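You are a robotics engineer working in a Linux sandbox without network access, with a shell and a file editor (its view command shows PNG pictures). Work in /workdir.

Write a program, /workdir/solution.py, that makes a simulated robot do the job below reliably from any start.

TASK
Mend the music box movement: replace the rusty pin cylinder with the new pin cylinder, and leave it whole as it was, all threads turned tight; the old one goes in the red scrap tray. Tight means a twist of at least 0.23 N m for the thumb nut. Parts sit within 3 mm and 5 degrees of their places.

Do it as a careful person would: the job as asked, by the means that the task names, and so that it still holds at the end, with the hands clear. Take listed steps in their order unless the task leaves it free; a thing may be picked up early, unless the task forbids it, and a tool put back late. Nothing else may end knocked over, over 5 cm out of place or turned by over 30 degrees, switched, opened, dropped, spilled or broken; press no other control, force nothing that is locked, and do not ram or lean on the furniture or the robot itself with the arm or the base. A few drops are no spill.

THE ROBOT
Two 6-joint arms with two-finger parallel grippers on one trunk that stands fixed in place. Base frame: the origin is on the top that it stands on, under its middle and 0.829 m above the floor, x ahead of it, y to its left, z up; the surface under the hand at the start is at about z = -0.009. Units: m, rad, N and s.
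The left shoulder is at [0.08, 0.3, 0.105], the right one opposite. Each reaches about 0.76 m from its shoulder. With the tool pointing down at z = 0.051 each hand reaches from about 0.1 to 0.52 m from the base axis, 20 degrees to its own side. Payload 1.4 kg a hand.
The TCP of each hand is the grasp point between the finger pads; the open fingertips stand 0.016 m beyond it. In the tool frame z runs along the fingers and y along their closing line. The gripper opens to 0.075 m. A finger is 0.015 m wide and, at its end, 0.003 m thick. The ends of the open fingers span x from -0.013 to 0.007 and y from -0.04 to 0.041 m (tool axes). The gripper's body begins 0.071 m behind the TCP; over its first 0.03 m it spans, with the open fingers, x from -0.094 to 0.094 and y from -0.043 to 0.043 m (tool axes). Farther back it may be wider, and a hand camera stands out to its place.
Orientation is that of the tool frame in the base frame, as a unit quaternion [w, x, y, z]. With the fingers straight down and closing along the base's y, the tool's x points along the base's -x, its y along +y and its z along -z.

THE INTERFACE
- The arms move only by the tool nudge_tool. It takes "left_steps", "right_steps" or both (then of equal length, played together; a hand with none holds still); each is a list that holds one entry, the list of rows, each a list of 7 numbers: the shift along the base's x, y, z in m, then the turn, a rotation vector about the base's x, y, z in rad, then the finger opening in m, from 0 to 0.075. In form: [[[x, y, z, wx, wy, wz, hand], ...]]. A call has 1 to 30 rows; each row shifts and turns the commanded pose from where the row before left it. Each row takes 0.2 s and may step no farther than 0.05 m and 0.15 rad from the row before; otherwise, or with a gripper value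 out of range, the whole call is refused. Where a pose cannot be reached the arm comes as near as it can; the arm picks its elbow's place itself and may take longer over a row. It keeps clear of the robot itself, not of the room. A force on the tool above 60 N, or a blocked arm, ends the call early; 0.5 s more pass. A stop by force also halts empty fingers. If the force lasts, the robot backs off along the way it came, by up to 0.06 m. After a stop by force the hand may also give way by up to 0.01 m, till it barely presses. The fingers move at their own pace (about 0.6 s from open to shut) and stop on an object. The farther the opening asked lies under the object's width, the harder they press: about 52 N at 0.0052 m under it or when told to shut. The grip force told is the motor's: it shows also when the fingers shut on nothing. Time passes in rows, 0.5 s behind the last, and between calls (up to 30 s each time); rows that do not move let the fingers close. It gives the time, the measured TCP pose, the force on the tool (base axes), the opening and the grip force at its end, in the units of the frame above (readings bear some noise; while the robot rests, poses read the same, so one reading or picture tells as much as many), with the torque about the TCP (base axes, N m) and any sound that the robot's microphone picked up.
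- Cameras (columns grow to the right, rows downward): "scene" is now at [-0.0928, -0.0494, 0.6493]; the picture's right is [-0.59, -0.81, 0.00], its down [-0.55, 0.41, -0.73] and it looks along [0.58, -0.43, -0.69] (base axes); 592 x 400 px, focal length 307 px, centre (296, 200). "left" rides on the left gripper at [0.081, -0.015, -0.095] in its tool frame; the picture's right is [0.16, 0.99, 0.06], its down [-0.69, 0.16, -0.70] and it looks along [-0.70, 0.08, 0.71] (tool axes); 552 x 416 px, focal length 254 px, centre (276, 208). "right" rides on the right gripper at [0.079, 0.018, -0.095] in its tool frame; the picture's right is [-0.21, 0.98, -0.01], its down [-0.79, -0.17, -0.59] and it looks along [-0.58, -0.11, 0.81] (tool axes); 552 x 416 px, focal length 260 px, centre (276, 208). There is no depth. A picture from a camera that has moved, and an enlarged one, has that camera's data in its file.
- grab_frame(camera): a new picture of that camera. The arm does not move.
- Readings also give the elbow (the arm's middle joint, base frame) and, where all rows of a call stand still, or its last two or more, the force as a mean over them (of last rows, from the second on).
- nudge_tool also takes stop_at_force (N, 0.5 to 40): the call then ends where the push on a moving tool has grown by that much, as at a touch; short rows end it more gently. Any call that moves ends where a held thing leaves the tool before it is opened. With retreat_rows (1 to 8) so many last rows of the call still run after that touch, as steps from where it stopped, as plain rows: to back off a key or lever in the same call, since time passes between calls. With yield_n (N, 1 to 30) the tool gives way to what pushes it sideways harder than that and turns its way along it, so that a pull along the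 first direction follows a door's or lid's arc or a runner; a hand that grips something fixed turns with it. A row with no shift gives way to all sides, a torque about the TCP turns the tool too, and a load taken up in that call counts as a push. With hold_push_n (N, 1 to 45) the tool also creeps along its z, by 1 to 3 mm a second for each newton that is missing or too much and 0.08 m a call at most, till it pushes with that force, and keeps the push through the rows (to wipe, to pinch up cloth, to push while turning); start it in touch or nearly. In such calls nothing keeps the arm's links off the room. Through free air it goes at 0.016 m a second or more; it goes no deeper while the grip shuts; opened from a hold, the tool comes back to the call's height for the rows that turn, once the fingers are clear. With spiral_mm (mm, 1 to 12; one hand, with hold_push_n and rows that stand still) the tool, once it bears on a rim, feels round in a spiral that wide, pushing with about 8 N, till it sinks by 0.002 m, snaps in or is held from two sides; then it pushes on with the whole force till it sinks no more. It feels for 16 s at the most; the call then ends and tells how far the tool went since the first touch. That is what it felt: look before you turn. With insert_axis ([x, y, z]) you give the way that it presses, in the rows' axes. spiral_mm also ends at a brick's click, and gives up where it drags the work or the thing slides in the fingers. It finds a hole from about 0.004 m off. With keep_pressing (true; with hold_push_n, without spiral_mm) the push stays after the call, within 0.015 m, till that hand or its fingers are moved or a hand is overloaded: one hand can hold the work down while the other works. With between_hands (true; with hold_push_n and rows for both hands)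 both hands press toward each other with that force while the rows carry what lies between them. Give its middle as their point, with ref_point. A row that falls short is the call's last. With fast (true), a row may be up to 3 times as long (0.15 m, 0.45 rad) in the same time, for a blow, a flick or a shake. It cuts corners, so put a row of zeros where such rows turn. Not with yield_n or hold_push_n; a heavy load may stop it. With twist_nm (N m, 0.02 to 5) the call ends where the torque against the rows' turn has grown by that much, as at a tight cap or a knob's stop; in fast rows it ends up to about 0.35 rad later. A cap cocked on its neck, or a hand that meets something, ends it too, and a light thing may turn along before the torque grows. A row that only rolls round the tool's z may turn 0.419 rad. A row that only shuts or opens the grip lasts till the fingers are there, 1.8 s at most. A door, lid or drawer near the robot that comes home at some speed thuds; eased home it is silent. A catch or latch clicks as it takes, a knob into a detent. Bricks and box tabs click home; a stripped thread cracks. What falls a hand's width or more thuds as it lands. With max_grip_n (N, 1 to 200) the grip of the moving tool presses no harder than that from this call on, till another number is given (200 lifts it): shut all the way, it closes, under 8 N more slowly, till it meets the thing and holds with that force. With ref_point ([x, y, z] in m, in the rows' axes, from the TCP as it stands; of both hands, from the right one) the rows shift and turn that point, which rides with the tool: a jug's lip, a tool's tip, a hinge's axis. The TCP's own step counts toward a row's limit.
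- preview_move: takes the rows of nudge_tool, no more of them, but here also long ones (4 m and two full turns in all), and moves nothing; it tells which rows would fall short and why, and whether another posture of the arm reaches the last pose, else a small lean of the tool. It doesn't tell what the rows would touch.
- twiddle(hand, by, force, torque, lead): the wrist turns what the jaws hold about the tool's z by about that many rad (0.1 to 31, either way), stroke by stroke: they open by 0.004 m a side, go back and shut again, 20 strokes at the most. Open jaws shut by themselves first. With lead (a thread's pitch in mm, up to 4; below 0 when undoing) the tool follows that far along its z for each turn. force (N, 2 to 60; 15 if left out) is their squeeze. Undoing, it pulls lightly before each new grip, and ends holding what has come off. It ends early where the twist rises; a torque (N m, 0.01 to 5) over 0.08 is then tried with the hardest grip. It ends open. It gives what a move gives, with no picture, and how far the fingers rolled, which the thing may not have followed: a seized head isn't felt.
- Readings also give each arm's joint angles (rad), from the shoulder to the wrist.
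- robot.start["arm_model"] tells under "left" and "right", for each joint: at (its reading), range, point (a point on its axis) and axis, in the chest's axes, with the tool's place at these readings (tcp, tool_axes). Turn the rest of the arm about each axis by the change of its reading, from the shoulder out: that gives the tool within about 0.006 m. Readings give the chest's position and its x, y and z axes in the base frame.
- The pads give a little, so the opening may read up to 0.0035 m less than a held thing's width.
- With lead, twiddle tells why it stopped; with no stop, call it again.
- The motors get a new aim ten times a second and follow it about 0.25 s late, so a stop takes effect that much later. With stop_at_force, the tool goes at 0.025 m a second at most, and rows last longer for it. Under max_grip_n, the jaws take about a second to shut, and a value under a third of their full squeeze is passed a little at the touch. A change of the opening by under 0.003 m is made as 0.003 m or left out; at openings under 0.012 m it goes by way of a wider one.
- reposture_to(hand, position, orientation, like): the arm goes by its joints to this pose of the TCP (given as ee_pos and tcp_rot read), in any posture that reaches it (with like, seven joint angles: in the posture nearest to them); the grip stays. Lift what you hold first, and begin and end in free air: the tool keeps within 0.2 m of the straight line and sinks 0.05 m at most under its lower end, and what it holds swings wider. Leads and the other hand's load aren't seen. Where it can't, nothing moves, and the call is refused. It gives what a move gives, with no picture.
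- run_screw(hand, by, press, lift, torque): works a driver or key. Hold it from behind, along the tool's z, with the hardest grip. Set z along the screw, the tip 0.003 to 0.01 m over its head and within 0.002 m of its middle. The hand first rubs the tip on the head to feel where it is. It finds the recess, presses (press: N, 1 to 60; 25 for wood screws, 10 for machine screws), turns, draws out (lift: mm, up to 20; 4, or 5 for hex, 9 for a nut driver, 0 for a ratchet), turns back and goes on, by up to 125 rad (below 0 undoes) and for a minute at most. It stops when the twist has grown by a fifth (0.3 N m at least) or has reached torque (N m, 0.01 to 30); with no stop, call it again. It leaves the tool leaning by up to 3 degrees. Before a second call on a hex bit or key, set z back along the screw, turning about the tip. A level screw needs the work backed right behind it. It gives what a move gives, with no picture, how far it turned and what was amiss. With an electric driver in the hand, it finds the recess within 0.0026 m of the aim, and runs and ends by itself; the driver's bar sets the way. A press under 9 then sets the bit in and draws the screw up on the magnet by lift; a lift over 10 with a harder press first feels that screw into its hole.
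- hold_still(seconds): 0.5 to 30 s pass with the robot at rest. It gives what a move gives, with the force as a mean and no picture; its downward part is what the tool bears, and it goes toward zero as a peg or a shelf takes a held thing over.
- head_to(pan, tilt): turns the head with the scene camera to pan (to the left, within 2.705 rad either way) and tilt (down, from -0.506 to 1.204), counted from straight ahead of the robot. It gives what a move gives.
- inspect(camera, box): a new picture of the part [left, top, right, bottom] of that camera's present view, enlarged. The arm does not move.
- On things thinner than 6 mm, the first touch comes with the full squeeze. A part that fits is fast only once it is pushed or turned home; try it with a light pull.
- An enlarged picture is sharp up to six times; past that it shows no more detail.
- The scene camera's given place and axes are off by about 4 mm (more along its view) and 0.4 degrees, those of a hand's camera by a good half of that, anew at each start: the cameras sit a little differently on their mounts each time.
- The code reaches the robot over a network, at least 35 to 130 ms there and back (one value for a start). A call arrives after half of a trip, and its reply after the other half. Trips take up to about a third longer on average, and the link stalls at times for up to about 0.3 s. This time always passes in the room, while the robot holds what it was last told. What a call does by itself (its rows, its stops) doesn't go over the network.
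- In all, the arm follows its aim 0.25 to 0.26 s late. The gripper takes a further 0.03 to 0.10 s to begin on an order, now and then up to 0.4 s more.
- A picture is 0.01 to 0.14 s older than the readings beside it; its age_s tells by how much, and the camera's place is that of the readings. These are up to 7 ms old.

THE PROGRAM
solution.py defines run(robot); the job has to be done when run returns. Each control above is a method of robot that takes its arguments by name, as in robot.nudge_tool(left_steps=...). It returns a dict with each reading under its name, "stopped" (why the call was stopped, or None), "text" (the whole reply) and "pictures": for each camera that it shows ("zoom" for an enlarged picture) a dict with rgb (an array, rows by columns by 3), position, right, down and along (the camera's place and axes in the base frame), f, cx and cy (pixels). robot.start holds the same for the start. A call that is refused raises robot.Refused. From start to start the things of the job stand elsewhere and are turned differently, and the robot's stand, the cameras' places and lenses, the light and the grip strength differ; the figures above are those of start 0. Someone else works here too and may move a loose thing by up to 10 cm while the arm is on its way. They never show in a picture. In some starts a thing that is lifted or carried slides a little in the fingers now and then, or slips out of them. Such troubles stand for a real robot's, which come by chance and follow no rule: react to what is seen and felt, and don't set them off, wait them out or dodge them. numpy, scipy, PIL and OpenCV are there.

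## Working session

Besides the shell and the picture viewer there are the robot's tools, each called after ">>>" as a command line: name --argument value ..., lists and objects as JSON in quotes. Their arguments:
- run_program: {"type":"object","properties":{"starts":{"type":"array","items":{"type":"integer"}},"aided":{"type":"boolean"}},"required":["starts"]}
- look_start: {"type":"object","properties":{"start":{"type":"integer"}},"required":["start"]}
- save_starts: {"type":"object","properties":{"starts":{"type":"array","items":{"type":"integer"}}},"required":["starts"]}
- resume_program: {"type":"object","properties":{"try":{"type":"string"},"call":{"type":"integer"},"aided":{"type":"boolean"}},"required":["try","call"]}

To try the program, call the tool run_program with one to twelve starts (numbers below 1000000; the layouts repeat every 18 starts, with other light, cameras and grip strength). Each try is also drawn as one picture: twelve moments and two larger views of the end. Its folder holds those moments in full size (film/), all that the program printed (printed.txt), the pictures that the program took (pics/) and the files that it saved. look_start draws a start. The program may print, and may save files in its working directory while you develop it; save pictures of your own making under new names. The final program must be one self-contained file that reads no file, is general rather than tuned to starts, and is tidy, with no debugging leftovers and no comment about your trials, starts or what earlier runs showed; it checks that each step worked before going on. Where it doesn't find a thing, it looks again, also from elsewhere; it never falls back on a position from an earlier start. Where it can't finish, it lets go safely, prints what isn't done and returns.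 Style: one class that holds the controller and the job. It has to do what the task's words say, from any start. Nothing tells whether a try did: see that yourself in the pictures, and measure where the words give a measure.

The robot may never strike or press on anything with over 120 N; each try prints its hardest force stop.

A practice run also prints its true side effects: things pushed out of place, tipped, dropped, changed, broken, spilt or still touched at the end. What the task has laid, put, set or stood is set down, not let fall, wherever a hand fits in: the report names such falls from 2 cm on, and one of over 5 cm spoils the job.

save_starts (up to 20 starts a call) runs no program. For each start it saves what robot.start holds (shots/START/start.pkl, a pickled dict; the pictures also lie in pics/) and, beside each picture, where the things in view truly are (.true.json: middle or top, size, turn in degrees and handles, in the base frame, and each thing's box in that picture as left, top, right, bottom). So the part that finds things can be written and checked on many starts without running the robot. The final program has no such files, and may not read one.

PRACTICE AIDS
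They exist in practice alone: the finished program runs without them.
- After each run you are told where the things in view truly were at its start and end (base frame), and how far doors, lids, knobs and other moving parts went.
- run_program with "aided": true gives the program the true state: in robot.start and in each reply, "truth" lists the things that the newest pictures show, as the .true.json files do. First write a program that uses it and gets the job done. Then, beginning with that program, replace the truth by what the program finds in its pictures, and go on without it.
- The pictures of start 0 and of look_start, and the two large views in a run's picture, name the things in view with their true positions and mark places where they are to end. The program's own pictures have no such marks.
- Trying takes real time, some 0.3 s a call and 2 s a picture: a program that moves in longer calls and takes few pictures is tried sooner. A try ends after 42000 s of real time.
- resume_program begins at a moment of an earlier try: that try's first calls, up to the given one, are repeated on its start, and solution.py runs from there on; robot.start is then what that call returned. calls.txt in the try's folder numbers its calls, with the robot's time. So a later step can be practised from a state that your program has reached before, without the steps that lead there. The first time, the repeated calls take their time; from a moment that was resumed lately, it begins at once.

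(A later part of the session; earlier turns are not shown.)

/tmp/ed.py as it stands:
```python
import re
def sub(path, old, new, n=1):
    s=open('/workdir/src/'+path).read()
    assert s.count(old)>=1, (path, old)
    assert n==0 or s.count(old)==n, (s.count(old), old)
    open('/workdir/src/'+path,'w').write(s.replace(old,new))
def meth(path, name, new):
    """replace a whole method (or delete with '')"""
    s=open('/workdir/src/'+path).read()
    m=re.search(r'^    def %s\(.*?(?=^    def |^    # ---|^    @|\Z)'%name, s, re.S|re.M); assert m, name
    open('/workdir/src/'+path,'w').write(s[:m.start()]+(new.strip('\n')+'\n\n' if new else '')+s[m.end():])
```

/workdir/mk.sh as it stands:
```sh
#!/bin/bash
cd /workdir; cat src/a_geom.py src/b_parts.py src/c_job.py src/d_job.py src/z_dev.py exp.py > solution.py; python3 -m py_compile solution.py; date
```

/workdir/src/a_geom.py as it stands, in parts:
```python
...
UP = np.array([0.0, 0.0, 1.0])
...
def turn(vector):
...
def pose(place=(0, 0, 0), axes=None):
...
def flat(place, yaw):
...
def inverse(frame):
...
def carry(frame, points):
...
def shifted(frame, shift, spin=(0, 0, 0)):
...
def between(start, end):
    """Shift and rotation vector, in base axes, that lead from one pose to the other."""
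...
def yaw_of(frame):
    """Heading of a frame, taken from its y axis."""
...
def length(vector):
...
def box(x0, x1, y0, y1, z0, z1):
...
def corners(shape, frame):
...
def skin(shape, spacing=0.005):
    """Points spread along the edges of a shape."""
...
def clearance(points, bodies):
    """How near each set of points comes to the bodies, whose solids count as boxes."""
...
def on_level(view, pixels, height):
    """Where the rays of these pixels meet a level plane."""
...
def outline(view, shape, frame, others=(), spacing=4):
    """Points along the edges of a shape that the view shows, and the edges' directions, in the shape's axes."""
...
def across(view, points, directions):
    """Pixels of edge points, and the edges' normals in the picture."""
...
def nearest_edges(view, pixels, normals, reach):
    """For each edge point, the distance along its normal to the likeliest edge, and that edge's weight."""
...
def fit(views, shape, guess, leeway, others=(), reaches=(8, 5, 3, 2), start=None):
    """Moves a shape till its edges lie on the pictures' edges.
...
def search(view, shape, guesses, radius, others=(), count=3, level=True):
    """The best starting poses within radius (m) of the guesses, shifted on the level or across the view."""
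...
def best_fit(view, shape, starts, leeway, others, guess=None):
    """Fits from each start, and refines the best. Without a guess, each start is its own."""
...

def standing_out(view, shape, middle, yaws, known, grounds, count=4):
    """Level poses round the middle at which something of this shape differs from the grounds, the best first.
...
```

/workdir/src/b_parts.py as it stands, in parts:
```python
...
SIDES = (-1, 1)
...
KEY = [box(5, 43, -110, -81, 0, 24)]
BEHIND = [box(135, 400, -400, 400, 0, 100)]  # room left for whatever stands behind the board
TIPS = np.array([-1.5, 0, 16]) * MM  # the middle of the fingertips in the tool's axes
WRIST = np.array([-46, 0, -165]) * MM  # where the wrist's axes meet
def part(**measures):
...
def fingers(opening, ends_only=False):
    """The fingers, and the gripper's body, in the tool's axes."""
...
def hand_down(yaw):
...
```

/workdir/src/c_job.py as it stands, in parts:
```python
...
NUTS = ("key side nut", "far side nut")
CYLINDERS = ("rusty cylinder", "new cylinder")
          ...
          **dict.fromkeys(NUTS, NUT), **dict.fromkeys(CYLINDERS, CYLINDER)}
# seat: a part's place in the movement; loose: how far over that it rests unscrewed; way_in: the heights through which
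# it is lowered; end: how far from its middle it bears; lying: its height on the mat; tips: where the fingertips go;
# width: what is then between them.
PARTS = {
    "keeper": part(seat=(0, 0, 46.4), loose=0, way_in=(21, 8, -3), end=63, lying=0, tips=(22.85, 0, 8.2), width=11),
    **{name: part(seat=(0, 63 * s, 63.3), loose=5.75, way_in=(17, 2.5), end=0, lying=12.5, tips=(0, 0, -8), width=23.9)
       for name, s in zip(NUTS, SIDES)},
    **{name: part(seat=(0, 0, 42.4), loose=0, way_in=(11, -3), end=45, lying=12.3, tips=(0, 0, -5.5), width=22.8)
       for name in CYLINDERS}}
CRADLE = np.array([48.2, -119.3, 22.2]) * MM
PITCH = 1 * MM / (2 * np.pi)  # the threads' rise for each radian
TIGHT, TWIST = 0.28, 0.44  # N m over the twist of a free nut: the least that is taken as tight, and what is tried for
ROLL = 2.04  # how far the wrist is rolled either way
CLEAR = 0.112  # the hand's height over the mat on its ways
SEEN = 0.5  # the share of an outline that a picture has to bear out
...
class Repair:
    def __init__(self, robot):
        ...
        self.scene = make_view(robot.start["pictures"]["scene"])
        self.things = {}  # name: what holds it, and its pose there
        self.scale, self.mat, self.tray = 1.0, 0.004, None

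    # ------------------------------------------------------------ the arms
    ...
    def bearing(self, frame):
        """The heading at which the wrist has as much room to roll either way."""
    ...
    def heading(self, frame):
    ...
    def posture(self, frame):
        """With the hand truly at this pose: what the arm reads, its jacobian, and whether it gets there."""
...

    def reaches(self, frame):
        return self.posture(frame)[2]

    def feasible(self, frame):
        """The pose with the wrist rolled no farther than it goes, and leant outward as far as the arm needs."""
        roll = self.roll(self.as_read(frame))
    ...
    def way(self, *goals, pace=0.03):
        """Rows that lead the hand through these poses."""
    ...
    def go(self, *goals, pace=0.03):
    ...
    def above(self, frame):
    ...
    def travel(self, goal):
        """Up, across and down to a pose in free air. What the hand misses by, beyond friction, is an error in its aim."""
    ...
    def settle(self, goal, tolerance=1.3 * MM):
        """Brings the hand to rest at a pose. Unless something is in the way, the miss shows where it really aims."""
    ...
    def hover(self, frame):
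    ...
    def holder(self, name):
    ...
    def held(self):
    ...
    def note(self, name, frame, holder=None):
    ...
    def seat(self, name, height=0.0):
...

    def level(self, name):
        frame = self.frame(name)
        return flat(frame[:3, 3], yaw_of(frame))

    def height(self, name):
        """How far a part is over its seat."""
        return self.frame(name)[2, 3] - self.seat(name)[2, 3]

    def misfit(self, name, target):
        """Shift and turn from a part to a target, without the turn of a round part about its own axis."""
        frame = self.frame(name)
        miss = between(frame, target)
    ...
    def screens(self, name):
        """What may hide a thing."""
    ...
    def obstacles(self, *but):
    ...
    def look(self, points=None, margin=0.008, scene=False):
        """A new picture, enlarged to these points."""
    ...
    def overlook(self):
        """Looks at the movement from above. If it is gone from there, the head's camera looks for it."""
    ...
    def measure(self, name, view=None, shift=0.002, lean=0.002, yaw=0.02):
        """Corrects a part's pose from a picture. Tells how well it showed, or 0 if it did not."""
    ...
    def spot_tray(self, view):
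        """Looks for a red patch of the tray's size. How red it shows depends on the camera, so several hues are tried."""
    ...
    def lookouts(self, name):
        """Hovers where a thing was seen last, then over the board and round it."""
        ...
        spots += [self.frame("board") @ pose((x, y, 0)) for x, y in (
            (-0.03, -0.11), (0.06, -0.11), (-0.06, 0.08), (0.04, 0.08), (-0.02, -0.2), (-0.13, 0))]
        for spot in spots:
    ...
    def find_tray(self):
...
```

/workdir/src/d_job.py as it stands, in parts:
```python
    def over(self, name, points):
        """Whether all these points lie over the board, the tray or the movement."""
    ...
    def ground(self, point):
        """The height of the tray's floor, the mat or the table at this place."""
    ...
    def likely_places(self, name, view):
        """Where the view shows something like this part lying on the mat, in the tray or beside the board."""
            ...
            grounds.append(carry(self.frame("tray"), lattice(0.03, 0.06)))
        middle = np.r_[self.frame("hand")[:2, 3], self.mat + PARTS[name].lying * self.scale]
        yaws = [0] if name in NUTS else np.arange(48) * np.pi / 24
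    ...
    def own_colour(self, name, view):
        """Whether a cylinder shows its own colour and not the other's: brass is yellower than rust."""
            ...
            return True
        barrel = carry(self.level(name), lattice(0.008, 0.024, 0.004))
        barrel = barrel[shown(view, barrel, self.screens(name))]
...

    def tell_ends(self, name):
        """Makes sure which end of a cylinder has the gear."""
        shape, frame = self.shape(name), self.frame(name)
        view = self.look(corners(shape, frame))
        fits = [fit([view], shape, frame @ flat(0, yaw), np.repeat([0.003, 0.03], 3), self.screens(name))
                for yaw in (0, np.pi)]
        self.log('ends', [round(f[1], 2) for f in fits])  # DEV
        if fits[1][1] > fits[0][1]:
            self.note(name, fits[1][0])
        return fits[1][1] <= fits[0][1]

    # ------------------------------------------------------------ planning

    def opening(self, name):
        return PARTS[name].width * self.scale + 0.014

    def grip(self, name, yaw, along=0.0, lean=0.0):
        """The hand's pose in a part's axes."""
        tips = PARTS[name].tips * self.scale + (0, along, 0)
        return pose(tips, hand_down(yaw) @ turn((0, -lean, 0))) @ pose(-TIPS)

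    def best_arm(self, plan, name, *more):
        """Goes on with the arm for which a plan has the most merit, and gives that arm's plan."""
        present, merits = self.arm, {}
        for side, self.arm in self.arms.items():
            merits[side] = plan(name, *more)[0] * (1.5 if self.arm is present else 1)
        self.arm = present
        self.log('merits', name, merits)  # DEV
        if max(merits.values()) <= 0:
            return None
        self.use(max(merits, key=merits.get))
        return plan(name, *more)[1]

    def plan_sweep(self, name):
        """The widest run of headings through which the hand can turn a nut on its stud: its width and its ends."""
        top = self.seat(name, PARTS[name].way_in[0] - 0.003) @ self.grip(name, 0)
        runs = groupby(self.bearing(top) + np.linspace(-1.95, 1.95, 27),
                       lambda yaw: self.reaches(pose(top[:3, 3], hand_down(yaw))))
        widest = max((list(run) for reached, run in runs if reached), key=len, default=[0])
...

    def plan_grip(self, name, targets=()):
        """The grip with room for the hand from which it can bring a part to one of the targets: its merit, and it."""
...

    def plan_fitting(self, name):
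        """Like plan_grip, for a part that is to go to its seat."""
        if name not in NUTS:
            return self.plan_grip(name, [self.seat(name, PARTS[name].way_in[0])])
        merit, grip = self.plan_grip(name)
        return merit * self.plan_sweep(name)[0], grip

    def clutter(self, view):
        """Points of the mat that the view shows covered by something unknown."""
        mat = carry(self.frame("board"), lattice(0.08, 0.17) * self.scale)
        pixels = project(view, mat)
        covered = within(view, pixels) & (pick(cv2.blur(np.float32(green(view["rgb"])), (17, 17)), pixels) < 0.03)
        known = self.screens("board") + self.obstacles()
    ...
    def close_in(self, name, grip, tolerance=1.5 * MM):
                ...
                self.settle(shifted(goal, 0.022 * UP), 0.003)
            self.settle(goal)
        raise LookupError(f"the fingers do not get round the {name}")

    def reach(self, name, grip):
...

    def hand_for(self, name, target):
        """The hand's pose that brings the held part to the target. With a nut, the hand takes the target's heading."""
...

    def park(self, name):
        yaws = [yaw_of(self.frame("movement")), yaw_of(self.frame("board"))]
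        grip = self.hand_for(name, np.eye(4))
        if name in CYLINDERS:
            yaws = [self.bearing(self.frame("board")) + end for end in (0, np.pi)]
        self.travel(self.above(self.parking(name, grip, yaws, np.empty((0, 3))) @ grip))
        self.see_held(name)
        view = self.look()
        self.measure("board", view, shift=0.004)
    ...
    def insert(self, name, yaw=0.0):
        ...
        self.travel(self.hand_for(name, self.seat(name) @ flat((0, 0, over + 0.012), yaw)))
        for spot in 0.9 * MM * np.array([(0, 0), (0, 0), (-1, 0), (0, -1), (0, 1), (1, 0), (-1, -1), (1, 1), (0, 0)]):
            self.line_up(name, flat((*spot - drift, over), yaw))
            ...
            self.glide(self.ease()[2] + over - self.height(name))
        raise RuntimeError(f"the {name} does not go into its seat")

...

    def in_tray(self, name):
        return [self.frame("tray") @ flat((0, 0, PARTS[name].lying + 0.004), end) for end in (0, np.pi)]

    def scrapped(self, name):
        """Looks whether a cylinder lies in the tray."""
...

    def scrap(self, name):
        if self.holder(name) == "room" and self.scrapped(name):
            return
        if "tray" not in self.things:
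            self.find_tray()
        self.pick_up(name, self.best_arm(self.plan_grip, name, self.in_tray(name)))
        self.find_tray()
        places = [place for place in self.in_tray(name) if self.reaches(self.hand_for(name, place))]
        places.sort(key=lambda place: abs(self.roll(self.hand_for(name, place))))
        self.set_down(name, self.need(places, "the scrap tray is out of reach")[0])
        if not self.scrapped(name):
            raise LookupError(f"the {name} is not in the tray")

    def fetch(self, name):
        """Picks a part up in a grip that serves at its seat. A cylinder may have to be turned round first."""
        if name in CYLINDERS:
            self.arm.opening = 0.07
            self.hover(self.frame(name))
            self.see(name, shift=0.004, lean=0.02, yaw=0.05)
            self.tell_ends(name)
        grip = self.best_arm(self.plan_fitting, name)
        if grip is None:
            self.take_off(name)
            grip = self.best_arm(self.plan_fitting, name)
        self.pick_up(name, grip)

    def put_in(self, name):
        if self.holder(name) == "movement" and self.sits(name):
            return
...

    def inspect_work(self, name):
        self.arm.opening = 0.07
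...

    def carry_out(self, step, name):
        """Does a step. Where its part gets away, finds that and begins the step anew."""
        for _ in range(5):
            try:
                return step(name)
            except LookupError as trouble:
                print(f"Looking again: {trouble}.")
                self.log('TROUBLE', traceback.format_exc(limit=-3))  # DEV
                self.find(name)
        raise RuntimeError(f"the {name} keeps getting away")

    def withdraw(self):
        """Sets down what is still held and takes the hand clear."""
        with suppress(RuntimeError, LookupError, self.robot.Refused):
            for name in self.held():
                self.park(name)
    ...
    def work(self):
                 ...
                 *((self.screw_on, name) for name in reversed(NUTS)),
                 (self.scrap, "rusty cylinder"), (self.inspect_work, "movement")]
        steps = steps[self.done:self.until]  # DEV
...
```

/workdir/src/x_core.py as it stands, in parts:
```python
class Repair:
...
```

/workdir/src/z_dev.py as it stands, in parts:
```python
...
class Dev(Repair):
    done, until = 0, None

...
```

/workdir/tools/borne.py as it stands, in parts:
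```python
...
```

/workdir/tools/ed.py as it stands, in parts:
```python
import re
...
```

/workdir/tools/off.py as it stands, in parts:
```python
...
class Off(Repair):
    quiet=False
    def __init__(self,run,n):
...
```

View /workdir/pics/a.png

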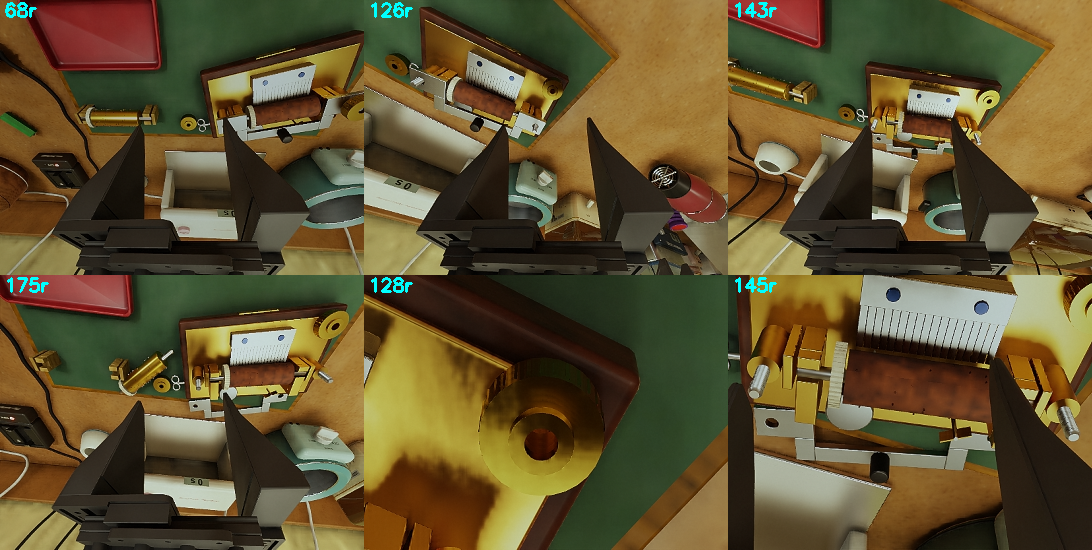

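```bash
cd /workdir && cp -r src src_bak035 && python3 - <<'EOF'
import sys; sys.path.insert(0,'tools')
from ed import *
sub('b_parts.py','''BEHIND = [box(135, 400, -400, 400, 0, 100)]  # room left for whatever stands behind the board
''','''AROUND = [box(135, 400, -400, 400, 0, 100), *[box(-120, 135, 250 * s, 400 * s, 0, 50) for s in SIDES]]  # other things
CAMERA = [box(5, 100, -43, 43, -125, -71)]
''')
sub('c_job.py','BEHIND','AROUND')
s=open('src/c_job.py').read()
a=s.index('# seat: a part'); b=s.index('CRADLE =')
s=s[:a]+'''# seat: a part's place in the movement; loose: how far over that it rests unscrewed; way_in: the heights through which
# it is lowered; end: how far from its middle it bears; handle: the middle of what the fingers hold; width: how wide
# that is; deep: how far past it the fingertips go.
PARTS = {
    "keeper": part(seat=(0, 0, 46.4), loose=0, way_in=(21, 8, -3), end=63, handle=(22.85, 0, 12.7), width=11, deep=4.5),
    **{name: part(seat=(0, 63 * s, 63.3), loose=5.75, way_in=(17, 2.5), end=0, handle=(0, 0, -4.8), width=23.9, deep=3.2)
       for name, s in zip(NUTS, SIDES)},
    **{name: part(seat=(0, 0, 42.4), loose=0, way_in=(11, -3), end=45, handle=(0, 0, 0), width=22.8, deep=5.5)
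       for name in CYLINDERS}}
# How a fallen part may lie: its turn about its own x and y.
TUMBLES = {"keeper": [(0, 0), (0, 0.4), (0, -0.4), (0.25, 0), (-0.25, 0), (0, 0.9), (0, -0.9), (0, np.pi / 2)],
           **dict.fromkeys(NUTS, [(0, tilt) for tilt in np.linspace(0, np.pi, 7)]),
           **dict.fromkeys(CYLINDERS, [(0, 0), (0.3, 0), (-0.3, 0)])}
'''+s[b:]
open('src/c_job.py','w').write(s)
sub('c_job.py','CLEAR = ','LEAN = 0.72  # how far the hand leans to right a fallen part\nCLEAR = ')
sub('c_job.py','''        self.things = {}  # name: what holds it, and its pose there
''','''        self.things = {}  # name: what holds it, and its pose there
        self.blocked = []  # poses that the hand did not get to
''')
meth('c_job.py','reaches','''
    def reaches(self, frame):
        read, _, reached = self.posture(frame)
        return reached and abs(self.roll(read)) < ROLL + 0.02
''')
meth('c_job.py','level','''
    def level(self, name):
        """A part's pose, taken as level unless it clearly leans."""
        frame = self.frame(name)
        return frame if frame[2, 2] < 0.99 and self.holder(name) == "room" else flat(frame[:3, 3], yaw_of(frame))

    def stance(self, name, spin=(0, 0, 0)):
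        """The pose of a part that is turned like this and rests on the ground at the origin."""
        frame = pose(axes=turn(spin))
        return shifted(frame, -corners(self.shape(name), frame)[:, 2].min() * UP)
''')
sub('c_job.py','(-0.02, -0.2), (-0.13, 0))','(-0.02, -0.2), (-0.13, 0), (0, 0.2))')
sub('d_job.py','middle = np.r_[self.frame("hand")[:2, 3], self.mat + PARTS[name].lying * self.scale]','middle = np.r_[self.frame("hand")[:2, 3], self.mat + self.stance(name)[2, 3]]')
meth('d_job.py','find','''
    def confirm(self, name, sightings):
        """Takes a close look at the best of these sightings, each a pose and how well it showed."""
        for frame, support in sorted(sightings, key=second, reverse=True)[:2]:
            self.note(name, frame)
            if support > SEEN and self.tell_ends(name) > SEEN + 0.05:
                return True
        return False

    def lying_level(self, name, view, places):
        """Sightings of a part that lies level at any of these places, or in the cradle."""
        if name in CYLINDERS:
            places = [place @ flat(0, end) for end in (0, np.pi)
                      for place in (*places, self.frame("board") @ pose(CRADLE * self.scale))]
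        for place in places:
            self.note(name, place)
            support = self.measure(name, view, shift=0.004, lean=0.03, yaw=0.1)
            if support > SEEN + 0.05 and self.own_colour(name, view):
                yield self.frame(name), support

    def lying_anyhow(self, name, place):
        """Sightings of a part near a place, however it has fallen there, and also on top of the movement."""
        shape, reach = self.shape(name), 0.045
        heights = [self.ground(place)]
        if clearance(np.array([[*place[:2], self.mat]]), [(self.shape("movement"), self.frame("movement"))]) < reach:
            heights += [self.mat + 0.021, self.mat + 0.042]
        spots = [(*place[:2], height) for height in heights]
        view, others = self.look(spots, reach + 0.01 + 0.6 * PARTS[name].end), self.screens(name)
        for spin in TUMBLES[name]:
            stance, count = self.stance(name, (*spin, 0)), 1 + 15 * np.sin(spin[1]) if name in NUTS else 60
            guesses = [flat(spot, yaw) @ stance for spot in spots for yaw in np.arange(0, 6.28, 6.29 / round(count))]
            for start in search(view, shape, guesses, reach, others[-1:], 5):
                frame, support = fit([view], shape, start, np.repeat([0.006, 0.15], 3), others, (8, 5, 5, 3, 2))
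                self.note(name, frame)
                share = len(outline(view, shape, frame, others)[0]) / (1 + len(outline(view, shape, frame)[0]))
                if self.own_colour(name, view):
                    yield frame, support * min(1, 0.3 + share)

    def find(self, name):
        """Looks for a part that is not where it was: at its seat, in the cradle, and wherever it may lie."""
        self.arm.opening, last = 0.07, self.frame(name)
        with suppress(RuntimeError):
            at_seat = self.over("movement", last[:3, 3])
            self.overlook()
            self.note(name, self.seat(name, PARTS[name].loose / 2), "movement")
            if at_seat and self.measure(name, lean=0.03) > SEEN + 0.05:
                return
        self.note(name, last, "room")
        tried = []
        for _ in self.lookouts(name):
            view = self.look()
            self.spot_tray(view)
            places = self.likely_places(name, view)
            if self.confirm(name, self.lying_level(name, view, places)):
                return
            for place in (frame[:3, 3] for frame in (last, *places)):
                if all(length(place[:2] - other[:2]) > 0.025 for other in tried):
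                    tried.append(place)
                    if self.confirm(name, self.lying_anyhow(name, place)):
                        return
        raise RuntimeError(f"the {name} is not in sight")
''')
meth('d_job.py','tell_ends','''
    def tell_ends(self, name):
        """Makes sure which way round a part lies: a cylinder's gear, a nut's collar. Tells how well it showed."""
        shape, frame, handle = self.shape(name), self.frame(name), PARTS[name].handle * self.scale
        view = self.look(corners(shape, frame))
        flip = pose(handle, turn((0, np.pi, 0) if name in NUTS else np.pi * UP)) @ pose(-handle)
        others = self.screens(name)
        fits = [best_fit(view, shape, [guess, *search(view, shape, [guess], 0.005, others, 2, False)],
                         np.repeat([0.004, 0.08], 3), others) for guess in (frame, frame @ flip)]
        self.log('ends', [round(f[1], 2) for f in fits], max(fits, key=second)[0][:3, 3] * 1000, 'tilt %d' % np.degrees(np.arccos(max(fits, key=second)[0][2, 2])))  # DEV
        frame, support = max(fits, key=second)
        self.note(name, frame)
        return support
''')
meth('d_job.py','grip','''
    def grip(self, name, yaw, along=0.0, lean=0.0):
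        """The hand's pose in a part's axes."""
        handle = pose(PARTS[name].handle * self.scale + (0, along, 0), hand_down(yaw) @ turn((0, -lean, 0)))
        return handle @ pose(PARTS[name].deep * self.scale * UP - TIPS)

    def grips(self, name, leans):
        """The ways to hold a part as it lies, each with how awkward it is, the handiest first."""
        frame, alongs = self.level(name), [0]
        if name in CYLINDERS:
            yaws, alongs = [(0, side * np.pi / 2) for side in SIDES], (0, 0.008, -0.008, 0.016)
        else:
            handy = self.bearing(frame) - yaw_of(frame) if name in NUTS else 0
            yaws = [(0.3 * abs(yaw), handy + yaw) for yaw in np.arange(-8, 8) * np.pi / 8]
            if abs(frame[2, 2]) < 0.99:
                yaws += [(0, np.arctan2(frame[2, 1], frame[2, 0]) + end) for end in (0, np.pi)]
        ways = [(cost + 10 * abs(along) + 0.8 * abs(lean), self.grip(name, yaw, along, lean))
                for cost, yaw in yaws for along in alongs for lean in leans]
        ways = [(cost + 2 * abs(askew), grip) for cost, grip in ways for _, askew, upright, _ in [(frame @ grip)[2]]
                if abs(askew) < 0.4 and upright < -np.cos(LEAN)]
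        return sorted(ways, key=lambda way: way[0])
''')
meth('d_job.py','plan_grip','''
    def plan_grip(self, name, targets=(), leans=np.arange(-18, 18) * np.pi / 18):
        """The grip with room for the hand from which it can bring a part to one of the targets: its merit, and it."""
        frame, bodies, best = self.level(name), self.obstacles(name), (0, None)
        plate = [(self.shape(name)[:1] + self.shape(name)[2:], frame)] if name == "keeper" else []
        hand = skin(fingers(self.opening(name)) + CAMERA)
        for cost, grip in self.grips(name, leans):
            if 1.5 * np.exp(-cost) <= best[0]:
                break
            goal = frame @ grip
            gap = min(clearance(carry(goal, hand), bodies), clearance(carry(goal, hand), plate) + 0.002)
            roll = max(abs(self.roll(goal)), min((abs(self.roll(t @ grip)) for t in targets), default=0))
            cost += max(roll - 1.6, 0) + sum(length(between(goal, other) * np.repeat([30, 1], 3)) < 0.6
                                             for other in self.blocked)
            merit = (min(gap / 0.005, 1) + 0.5) * np.exp(-cost)
            if merit > best[0] and self.reaches(shifted(goal, PARTS[name].way_in[0] * UP)) and (
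                    not targets or any(self.reaches(target @ grip) for target in targets)):
                best = merit, grip
        return best
''')
meth('d_job.py','plan_fitting','''
    def plan_fitting(self, name):
        """Like plan_grip, for a part that is to go to its seat or into the tray."""
        if name in NUTS:
            merit, grip = self.plan_grip(name, leans=[0])
            return merit * self.plan_sweep(name)[0], grip if merit > 0.5 else None
        targets = self.in_tray(name) if name == "rusty cylinder" else [self.seat(name, PARTS[name].way_in[0])]
        return self.plan_grip(name, targets, [0, 0.2])

    def in_tray(self, name):
        return [self.frame("tray") @ flat(0.003 * UP, end) @ self.stance(name) for end in (0, np.pi)]
''')
sub('d_job.py','''    def in_tray(self, name):
        return [self.frame("tray") @ flat((0, 0, PARTS[name].lying + 0.004), end) for end in (0, np.pi)]

''','')
sub('d_job.py','def best_arm(self, plan, name, *more):','def best_arm(self, plan, name):')
sub('d_job.py','plan(name, *more)','plan(name)',2)
meth('d_job.py','parking','''
    def parking(self, name, grip, clutter):
        """The nearest place on the board's front with room for a part and the hand, as upright as the hand can put it."""
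        board, bodies = self.frame("board"), self.obstacles(name, *self.held())
        if name in NUTS and self.holder("keeper") == "movement":
            bodies.append((self.shape("keeper"), self.parking("keeper", self.grip("keeper", 0), clutter)))
        lean = np.arctan2(-grip[2, 0], -grip[2, 2])
        stance = self.stance(name, (lean - np.clip(lean, -LEAN, LEAN)) * grip[:3, 1])
        rim = corners(self.shape("board"), np.eye(4)).max(0)[:2] + 0.014 * (name == "keeper")
        outlines = skin(self.shape(name), 0.01), carry(grip, skin(fingers(self.opening(name)) + CAMERA, 0.015))
        handy = [yaw_of(self.frame("movement")), yaw_of(board)]
        if name in CYLINDERS:
            handy = [self.bearing(board) + end for end in (0, np.pi)]
        for yaws in (handy, yaw_of(board) + np.arange(1, 8) * np.pi / 4):
            spots = np.array([flat(carry(board, (x, y, 0)), yaw) @ stance for yaw in yaws
                              for x in np.arange(-0.1, 0.01, 0.004) for y in np.arange(-0.17, 0.18, 0.01)])
            own, hand = (np.array([carry(spot, points) for spot in spots]) for points in outlines)
            gap = np.min([(rim - np.abs(carry(inverse(board), own)[..., :2])).min((1, 2)), clearance(own, bodies),
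                          KDTree(clutter).query(own)[0].min(1)], 0)
            gap[gap > 0] = np.minimum(gap[gap > 0], clearance(hand[gap > 0], bodies) + 0.003)
            merit = np.minimum(gap, 0.014) - 0.02 * length(spots[:, :2, 3] - self.frame(name)[:2, 3])
            for index in np.argsort(-merit):
                if gap[index] > 0.002 and self.reaches(shifted(spots[index] @ grip, 0.03 * UP)):
                    self.log('parking', name, (inverse(board) @ spots[index])[:2, 3] * 1000, 'gap %.1f' % (gap[index] * 1000), len(clutter), 'lean %d yaw %d' % (np.degrees(lean), np.degrees(yaw_of(spots[index] @ grip))))  # DEV
                    return spots[index]
        raise RuntimeError(f"there is no room for the {name} on the board")
''')
meth('d_job.py','park','''
    def park(self, name):
        self.travel(self.above(self.hand_for(name, self.parking(name, self.hand_for(name), np.empty((0, 3))))))
        self.see_held(name)
        view = self.look()
        self.measure("board", view, shift=0.004)
        self.set_down(name, self.parking(name, self.hand_for(name), self.clutter(view)))
''')
meth('d_job.py','hand_for','''
    def hand_for(self, name, target=pose()):
        """The hand's pose that brings the held part to the target. With a nut, the hand takes the target's heading."""
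        grip = inverse(self.things[name][1])
        return target @ flat(0, -yaw_of(grip) if name in NUTS else 0) @ grip
''')
sub('d_job.py','''            self.settle(goal)
        raise LookupError(f"the fingers''','''            self.settle(goal)
        self.blocked.append(goal)
        raise LookupError(f"the fingers''')
sub('d_job.py','''(0, -1), (0, 1), (1, 0), (-1, -1), (1, 1), (0, 0)]):''','''(0, -1), (0, 1), (1, 0), (0, 0)]):''')
sub('d_job.py','raise RuntimeError(f"the {name} does not go into its seat")','raise LookupError(f"the {name} does not go into its seat")')
meth('d_job.py','scrap','''
    def scrap(self, name):
        if "tray" not in self.things:
            self.find_tray()
        self.fetch(name)
        self.find_tray()
        places = [place for place in self.in_tray(name) if self.reaches(self.hand_for(name, place))]
        if not places:
            raise LookupError("this grip does not serve at the scrap tray")
        self.set_down(name, min(places, key=lambda place: abs(self.roll(self.hand_for(name, place)))))
        if not self.scrapped(name):
            raise LookupError(f"the {name} is not in the tray")

    def check_on(self, name):
        if not self.scrapped(name):
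            self.scrap(name)
''')
meth('d_job.py','fetch','''
    def fetch(self, name):
        """Picks a part up in a grip that serves where it is to go. It may have to be laid down differently first."""
        if name == "new cylinder":
            self.arm.opening = 0.07
            self.hover(self.frame(name))
            self.see(name, shift=0.004, lean=0.02, yaw=0.05)
            self.tell_ends(name)
        for _ in range(3):
            grip = self.best_arm(self.plan_fitting, name)
            if grip is not None:
                break
            self.take_off(name)
        self.pick_up(name, grip)
''')
meth('d_job.py','carry_out','''
    def carry_out(self, step, name):
        """Does a step. Where that goes wrong, lays its part down or finds it, and begins the step anew."""
        for attempt in range(8):
            try:
                if self.held():
                    self.park(name)
                elif attempt:
                    self.find(name)
                return step(name)
            except LookupError as trouble:
                print(f"Trying again: {trouble}.")
                self.log('TROUBLE', traceback.format_exc(limit=-3))  # DEV
        raise RuntimeError(f"the {name} keeps getting away")
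''')
sub('d_job.py','(self.scrap, "rusty cylinder"), (self.inspect_work, "movement")]','(self.check_on, "rusty cylinder"), (self.look_over, "movement")]')
sub('d_job.py','def inspect_work','def look_over')
EOF
sed -i 's/    quiet=False/    quiet=False; blocked=[]/' tools/off.py; sed -i 's/    done, until = 0, None/    done, until, blocked = 0, None, []/' src/z_dev.py
grep -n "lying\b" src/*.py; ./lgs 030_start48 135 160 150 | grep -v "^keeper"
```

```text
src/d_job.py:14:        """Where the view shows something like this part lying on the mat, in the tray or beside the board."""
 #135 r=[4.4 -1.3 -9.5] [0.6 0.7 -0.5] n12 op25 -> [391.9 -148.4 97] [-0.3 -0.5 -11.7] F [-1 -1 -1] Mz -0.01 op 24.8 0 
 #136 r=[-0.6 -0.1 -22] [-0.1 -0.1 0] n12 op25 -> [391.1 -149.3 74.7] [-0.5 -0.7 -11.9] F [0 0 0] Mz -0.02 op 24.8 0 
#137 keeper [-0.8 0.8 1.2] S0.77 hand [22.9 1.3 23.2]
 #138 r=[-0.9 1.3 1.3] [0 0 0.2] n12 op25 -> [390.5 -147.3 76.4] [-0.3 -0.7 -11.6] F [-2 0 -1] Mz -0.01 op 24.8 0 
#139 keeper [-0.5 0.2 -0.2] [0 0 0.1] S0.76 hand [22.5 -0.6 24.8]
 #140 g40 r=[0 0 0] [0 0 0] n1 op0 -> [390.7 -147 76.4] [-0.4 -0.8 -11.5] F [1 0 1] Mz 0.0 op 10.5 37 
 #141 r=[0 0 23] [0 0 0] n14 op0 -> [390 -149.2 95.6] [-0.9 -0.5 -11.6] F [1 0 -1] Mz 0.03 op 10.5 37 
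#142 keeper [0.2 0.9 0] [-0.2 0.1 0.1] S0.80 hand [22.7 0.3 24.8]
parking keeper [-68 10] gap 14.9 0
 #143 r=[-126.8 -88.3 16.3] [0.2 0 0.1] n8 op0 -> [263.1 -235.1 115.2] [-0.9 -0.6 -11.7] F [1 0 0] Mz 0.0 op 0.0 38  8 the held thing left the tool; R
LookupError: the keeper slipped out of the fingers
 #144 r=[-18 6.3 0.6] [0 0.2 30.2] n4 op70 -> [249 -228.6 116.4] [-0.6 -1 17.9] F [2 -1 2] Mz -0.02 op 70.1 0 
#145 keeper [1.3 -5.9 0.2] [0.3 -0.4 2.4] S0.24 hand [49.4 -122.5 112.7]
 #146 r=[20.6 -126.5 0] [0.1 0 -35] n7 op70 -> [262 -355 115.4] [-0.8 -0.1 -16.6] F [-3 2 -2] Mz -0.01 op 70.1 0 
#147 keeper [-10.8 -1.6 -2.4] [0.4 -0.6 2.1] S0.36 hand [28.2 -20 114.2]
 #148 r=[89.6 -9.2 0.1] [0 0 2.8] n6 op70 -> [352.7 -366.7 116.8] [-0.9 -0.9 -14.1] F [-5 1 -3] Mz 0.01 op 70.1 0 
#149 keeper [-3.2 0.3 -1.7] [-0.4 -0.3 1.9] S0.22 hand [-92 151.4 123.2]
 #150 r=[-98.9 203.2 -0.1] [-0.2 0 46.5] n10 op70 -> [256.7 -163.7 115.2] [0.1 -0.7 32.9] F [0 -1 1] Mz 0.02 op 70.1 0 
#151 keeper [-2.6 -5.7 0.1] [0.6 0.5 -4.6] S0.43 hand [94 -159 110.5]
 #152 r=[99.4 -10.8 0.1] [0 0 -11.3] n6 op70 -> [353.4 -172.1 115.4] [-0.1 -1.1 22.1] F [-4 -2 -2] Mz 0.01 op 70.1 0 
#153 keeper [-2.1 -1.9 -0.3] [-0.1 -0.3 -5.3] S0.20 hand [-93.3 -189.8 119.2]
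 #154 r=[-90.2 -274.2 -0.1] [0.2 0.2 -57.6] n12 op70 -> [265.2 -446.3 115.5] [-1.1 0.1 -36] F [-2 3 -2] Mz -0.06 op 70.1 0 
#155 keeper [9.2 -5.5 3.6] [0.3 -0.2 2.3] S0.29 hand [-59.4 -121.8 116]
 #156 r=[-30.1 240.6 -0.1] [0.1 0.1 61.8] n11 op70 -> [232.4 -208.9 113.9] [-0.4 -0.4 25.7] F [-1 -2 -1] Mz 0.04 op 70.1 0 
#157 keeper [-10.2 1.9 -2.3] [-0.1 -0.6 -3.1] S0.33 hand [66.2 -135 112.4]
LookupError: the keeper slipped out of the fingers
During handling of the above exception another exception occurred:
Traceback (most recent call last):
RuntimeError: the keeper is not in sight
 #158 r=[-3.3 -2.7 -1.5] [0.1 0.3 0] n2 op70 -> [232.1 -208.9 114] [-0.3 -0.4 25.7] F [1 0 0] Mz -0.02 op 70.1 0 
 #159 r=[80.2 -81.9 29.7] [0 0.8 -26.2] n6 op70 -> [311.9 -289.9 143.1] [-0.5 0.2 0.2] F [-4 0 -3] Mz -0.03 op 70.1 0 
TRUE new p [343 -371 29] y-95 t0; beari [287 -233 25] y-103 t90; thumb [245 -117 12] y11 t0; thumb [314 -268 12] y114 t0; rusty [367 -145 49] y-100 t0
```

```bash
cd /workdir && cat > tools/anyhow.py <<'EOF'
import sys; sys.path.insert(0,'/workdir/tools')
from borne import *
def test(run,n,name,place,ims):
    o=Off(run,n); t=time.time(); S=sorted(o.lying_anyhow(name,np.array(place) if place is not None else on_level(o.v,o.v['size']/2,o.mat+.01)),key=second,reverse=True)
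    print(run,n,name,'%.1fs'%(time.time()-t),*['%.2f %s t%d;'%(s,(f[:3,3]*1000).round(),np.degrees(np.arccos(f[2,2]))) for f,s in S[:4]])
    im=borne_im(o.v,o.shape(name),S[0][0],o.screens(name)) if S else o.v['rgb']; ims.append(cv2.resize(im,None,fx=.66,fy=.66,interpolation=cv2.INTER_AREA))
    return o,S
if __name__=='__main__':
    ims=[]
    for n,name in ((69,NUTS[0]),(127,NUTS[1]),(144,'keeper'),(149,'keeper'),(176,'new cylinder')): test('031_start54',n,name,None,ims)
    test('030_start48',145,'keeper',(.245,-.23,0),ims)
    sheet(ims,3,'/workdir/pics/a.png')
EOF
python3 tools/anyhow.py
```

```text
031_start54 69 key side nut 1.2s 0.47 [ 244. -316.   38.] t82; 0.43 [ 329. -279.   59.] t4; 0.40 [ 328. -278.   59.] t1; 0.36 [ 248. -316.   37.] t86;
152 0.48 0.64
031_start54 127 far side nut 0.9s 0.61 [ 260. -110.   36.] t0; 0.60 [ 257. -113.   41.] t26; 0.59 [ 260. -110.   26.] t179; 0.59 [ 261. -110.   26.] t179;
88 0.62 0.73
031_start54 144 keeper 3.7s 0.53 [ 267. -182.   10.] t68; 0.51 [ 329. -134.   68.] t48; 0.50 [ 360. -107.   75.] t89; 0.50 [ 368. -101.   73.] t88;
152 0.58 0.67
031_start54 149 keeper 5.6s 0.36 [ 410. -140.   57.] t43; 0.35 [ 413. -143.   57.] t43; 0.35 [ 408. -139.   57.] t43; 0.31 [ 411. -149.   66.] t47;
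159 0.35 0.5
031_start54 176 new cylinder 1.2s 0.50 [ 351. -261.   62.] t1; 0.44 [ 299. -236.   49.] t13; 0.37 [ 298. -244.   28.] t13; 0.34 [ 291. -238.   47.] t15;
116 0.5 0.56
030_start48 145 keeper 1.9s 0.78 [ 283. -235.   33.] t90; 0.67 [ 280. -240.   36.] t89; 0.64 [ 285. -228.   32.] t90; 0.60 [ 281. -246.   33.] t90;
213 0.78 0.86
```

View /workdir/pics/a.png

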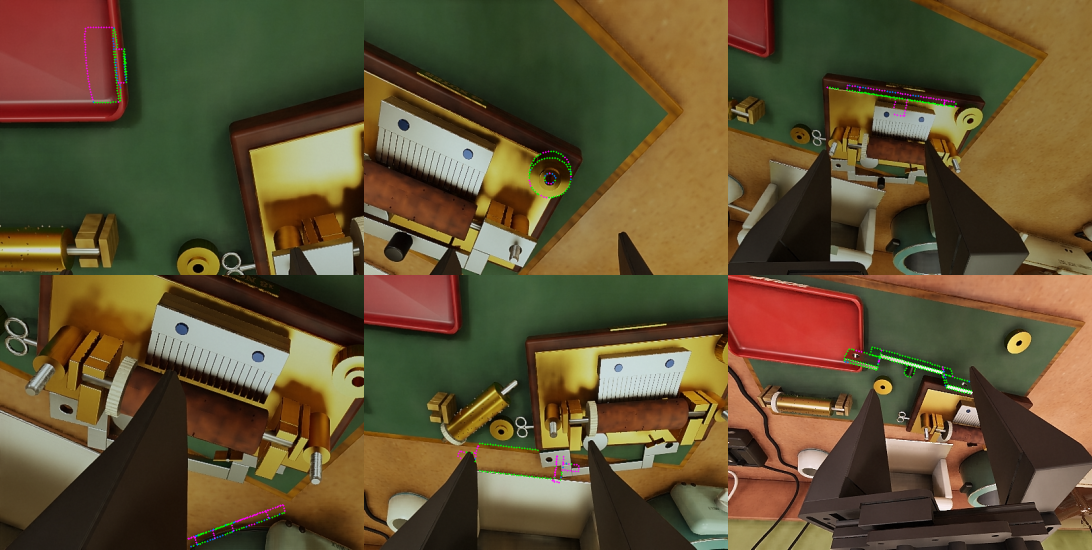

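```bash
cd /workdir && python3 - <<'EOF'
import sys; sys.path.insert(0,'tools')
from ed import *
sub('a_geom.py','''def standing_out(''','''def own_support(view, shape, frame, others, known):
    """The share of a shape's outline that the view bears out, not counting where it runs along known things' edges."""
    def marks(body, screens):
        points, directions = outline(view, *body, screens)
        pixels, normals = across(view, carry(body[1], points), directions @ body[1][:3, :3].T)
        return pixels, normals, np.c_[pixels / (2.5 + view["f"] / 200), 2 * normals[:, :1] * normals]

    if "known" not in view:
        view["known"] = KDTree(np.vstack([marks(body, others)[2] for body in known]))
    pixels, normals, own = marks((shape, frame), others)
    new = view["known"].query(own)[0] > 1
    if new.sum() < 8:
        return 0.0
    offset, weight = nearest_edges(view, pixels[new], normals[new], 2)
    whole = len(outline({**view, "centre": view["centre"] + 2000, "size": view["size"] + 4000}, shape, frame)[0])
    return np.sum(weight * np.exp(-(offset / 1.5) ** 2)) / max(new.sum(), 0.6 * whole)


def standing_out(''')
meth('d_job.py','confirm','''
    def sighting(self, name, view):
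        """A part's pose as noted, and how surely the view shows it there."""
        frame = self.frame(name)
        support = own_support(view, self.shape(name), frame, self.screens(name), self.bodies(name))
        return frame, support * self.own_colour(name, view)

    def confirm(self, name, sightings):
        """Takes a close look at the best of these sightings."""
        for frame, support in sorted(sightings, key=second, reverse=True)[:2]:
            self.note(name, frame)
            self.log('sighting', frame[:3, 3] * 1000, 'tilt %d %.2f' % (np.degrees(np.arccos(frame[2, 2])), support))  # DEV
            if support > SEEN - 0.08 and self.sighting(name, self.tell_ends(name))[1] > SEEN:
                return True
        return False
''')
sub('d_job.py','''            support = self.measure(name, view, shift=0.004, lean=0.03, yaw=0.1)
            if support > SEEN + 0.05 and self.own_colour(name, view):
                yield self.frame(name), support
''','''            if self.measure(name, view, shift=0.004, lean=0.03, yaw=0.1):
                yield self.sighting(name, view)
''')
sub('d_job.py','''                frame, support = fit([view], shape, start, np.repeat([0.006, 0.15], 3), others, (8, 5, 5, 3, 2))
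                self.note(name, frame)
                share = len(outline(view, shape, frame, others)[0]) / (1 + len(outline(view, shape, frame)[0]))
                if self.own_colour(name, view):
                    yield frame, support * min(1, 0.3 + share)
''','''                self.note(name, fit([view], shape, start, np.repeat([0.006, 0.15], 3), others, (8, 5, 5, 3, 2))[0])
                yield self.sighting(name, view)
''')
sub('d_job.py','''a nut's collar. Tells how well it showed."""''','''a nut's collar. Gives the picture."""''')
sub('d_job.py','''        self.log('ends', [round(f[1], 2) for f in fits], max(fits, key=second)[0][:3, 3] * 1000, 'tilt %d' % np.degrees(np.arccos(max(fits, key=second)[0][2, 2])))  # DEV
        frame, support = max(fits, key=second)
        self.note(name, frame)
        return support
''','''        self.note(name, max(fits, key=second)[0])
        f, s = self.sighting(name, view); self.log('ends', [round(f[1], 2) for f in fits], f[:3, 3] * 1000, 'tilt %d own %.2f' % (np.degrees(np.arccos(f[2, 2])), s))  # DEV
        return view
''')
sub('d_job.py','barrel = carry(self.level(name), lattice','barrel = carry(self.frame(name), lattice')
EOF
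cat > /tmp/t.py <<'EOF'
import sys; sys.path.insert(0,'/workdir/tools')
from anyhow import *
ims=[]
for n,name in ((69,NUTS[0]),(127,NUTS[1]),(144,'keeper'),(176,'new cylinder')): test('031_start54',n,name,None,[])
for n,name,key in ((68,NUTS[0],'nut'),(72,NUTS[0],'nut'),(128,NUTS[1],'nut'),(143,'keeper','keeper'),(147,'keeper','keeper'),(176,'new cylinder','new pin')):
    o=Off('031_start54',n); T=sorted(o.true(key),key=lambda t:t['centre'][1])[-(name==NUTS[1])]; print('true',T['centre'],T['tilt'],[p[:2,3]*1000 for p in o.likely_places(name,o.v)])
    o,S=test('031_start54',n,name,np.array(T['centre'])+(.015,-.015,0),ims); o.confirm(name,S)
test('030_start48',145,'keeper',(.245,-.23,0),[])
sheet(ims,3,'/workdir/pics/a.png')
EOF
python3 /tmp/t.py | tr -s ' '
```

```text
031_start54 69 key side nut 1.4s 0.48 [ 244. -316. 38.] t82; 0.36 [ 329. -279. 59.] t4; 0.36 [ 248. -316. 37.] t86; 0.34 [ 328. -278. 59.] t1;
152 0.48 0.64
031_start54 127 far side nut 1.1s 0.57 [ 260. -110. 36.] t0; 0.57 [ 260. -110. 26.] t179; 0.53 [ 261. -110. 26.] t179; 0.53 [ 257. -113. 41.] t26;
88 0.62 0.73
031_start54 144 keeper 4.1s 0.49 [ 368. -101. 73.] t88; 0.47 [ 360. -107. 75.] t89; 0.40 [ 348. -114. 75.] t89; 0.34 [ 363. -102. 55.] t92;
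129 0.49 0.65
031_start54 176 new cylinder 1.4s 0.40 [ 351. -261. 62.] t1; 0.39 [ 298. -244. 28.] t13; 0.33 [ 363. -253. 48.] t17; 0.25 [ 362. -255. 49.] t13;
116 0.5 0.56
true [0.352, -0.281, 0.005] 180 [array([ 350.3, -281.6]), array([ 430.4, -317.3]), array([ 258.3, -319.6]), array([ 252.3, -437.6])]
031_start54 68 key side nut 0.9s 0.86 [ 350. -282. 16.] t0; 0.70 [ 352. -282. 3.] t179; 0.70 [ 350. -282. 20.] t31; 0.67 [ 355. -282. 18.] t30;
34 0.86 0.93
sighting [ 350.5 -282. 15.8] tilt 0 0.86
ends [0.87, 0.71] [ 350.7 -282. 15.4] tilt 0 own 0.85
true [0.352, -0.281, 0.005] 180 [array([ 435. , -158.2]), array([ 210.9, -315.6]), array([ 435. , -224.7]), array([ 260.9, -321.6])]
031_start54 72 key side nut 0.9s 0.87 [ 349. -280. 16.] t1; 0.78 [ 352. -281. 4.] t179; 0.75 [ 357. -282. 17.] t1; 0.67 [ 353. -283. 18.] t29;
29 0.87 0.96
sighting [ 349. -280.2 16.1] tilt 1 0.87
ends [0.87, 0.75] [ 349.2 -280.1 16. ] tilt 1 own 0.87
true [0.261, -0.109, 0.027] 180 [array([264.2, -66. ])]
031_start54 128 far side nut 2.6s 0.52 [ 261. -110. 35.] t0; 0.52 [ 261. -110. 35.] t0; 0.51 [ 261. -110. 35.] t0; 0.45 [ 261. -110. 26.] t179;
252 0.56 0.64
sighting [ 260.6 -110.3 35.3] tilt 0 0.52
ends [0.56, 0.47] [ 260.6 -110.3 35.2] tilt 0 own 0.51
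true [0.385, -0.163, 0.009] 0 [array([ 242.3, -379.5]), array([ 374.3, -167.5]), array([ 449.1, -186.5]), array([ 440.8, -136.7])]
031_start54 143 keeper 3.4s 0.59 [ 484. -146. 74.] t91; 0.59 [ 485. -150. 75.] t89; 0.48 [ 356. -178. 26.] t4; 0.47 [ 384. -177. -4.] t2;
105 0.59 0.66
sighting [ 483.6 -146.1 74.4] tilt 91 0.59
ends [0.58, 0.54] [ 479.5 -146.9 70.5] tilt 90 own 0.60
true [0.385, -0.163, 0.009] 0 [array([ 351.9, -336.1]), array([421.1, -86.3])]
031_start54 147 keeper 3.1s 0.42 [ 445. -142. 50.] t45; 0.38 [ 425. -149. 70.] t48; 0.37 [ 453. -145. 50.] t45; 0.32 [ 430. -155. 70.] t46;
50 0.59 0.79
sighting [ 445.4 -141.7 50. ] tilt 45 0.42
sighting [ 425.2 -149.1 69.8] tilt 48 0.38
true [0.335, -0.303, 0.011] 4 [array([ 253.1, -343.3]), array([ 476.3, -436.4]), array([436.9, -66.5]), array([ 428.5, -276.4])]
031_start54 176 new cylinder 0.7s 0.44 [ 390. -273. 20.] t1; 0.43 [ 389. -277. 20.] t1; 0.41 [ 380. -274. 30.] t14; 0.40 [ 333. -307. 20.] t13;
97 0.36 0.48
sighting [ 389.6 -272.5 20. ] tilt 1 0.44
ends [0.36, 0.34] [ 389.5 -272.4 20.1] tilt 1 own 0.45
sighting [ 389. -277. 20.3] tilt 1 0.43
ends [0.34, 0.35] [ 387.6 -272.3 19. ] tilt 1 own 0.20
030_start48 145 keeper 2.1s 0.78 [ 283. -235. 33.] t90; 0.68 [ 280. -240. 36.] t89; 0.65 [ 285. -228. 32.] t90; 0.61 [ 281. -246. 33.] t90;
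213 0.78 0.86
```

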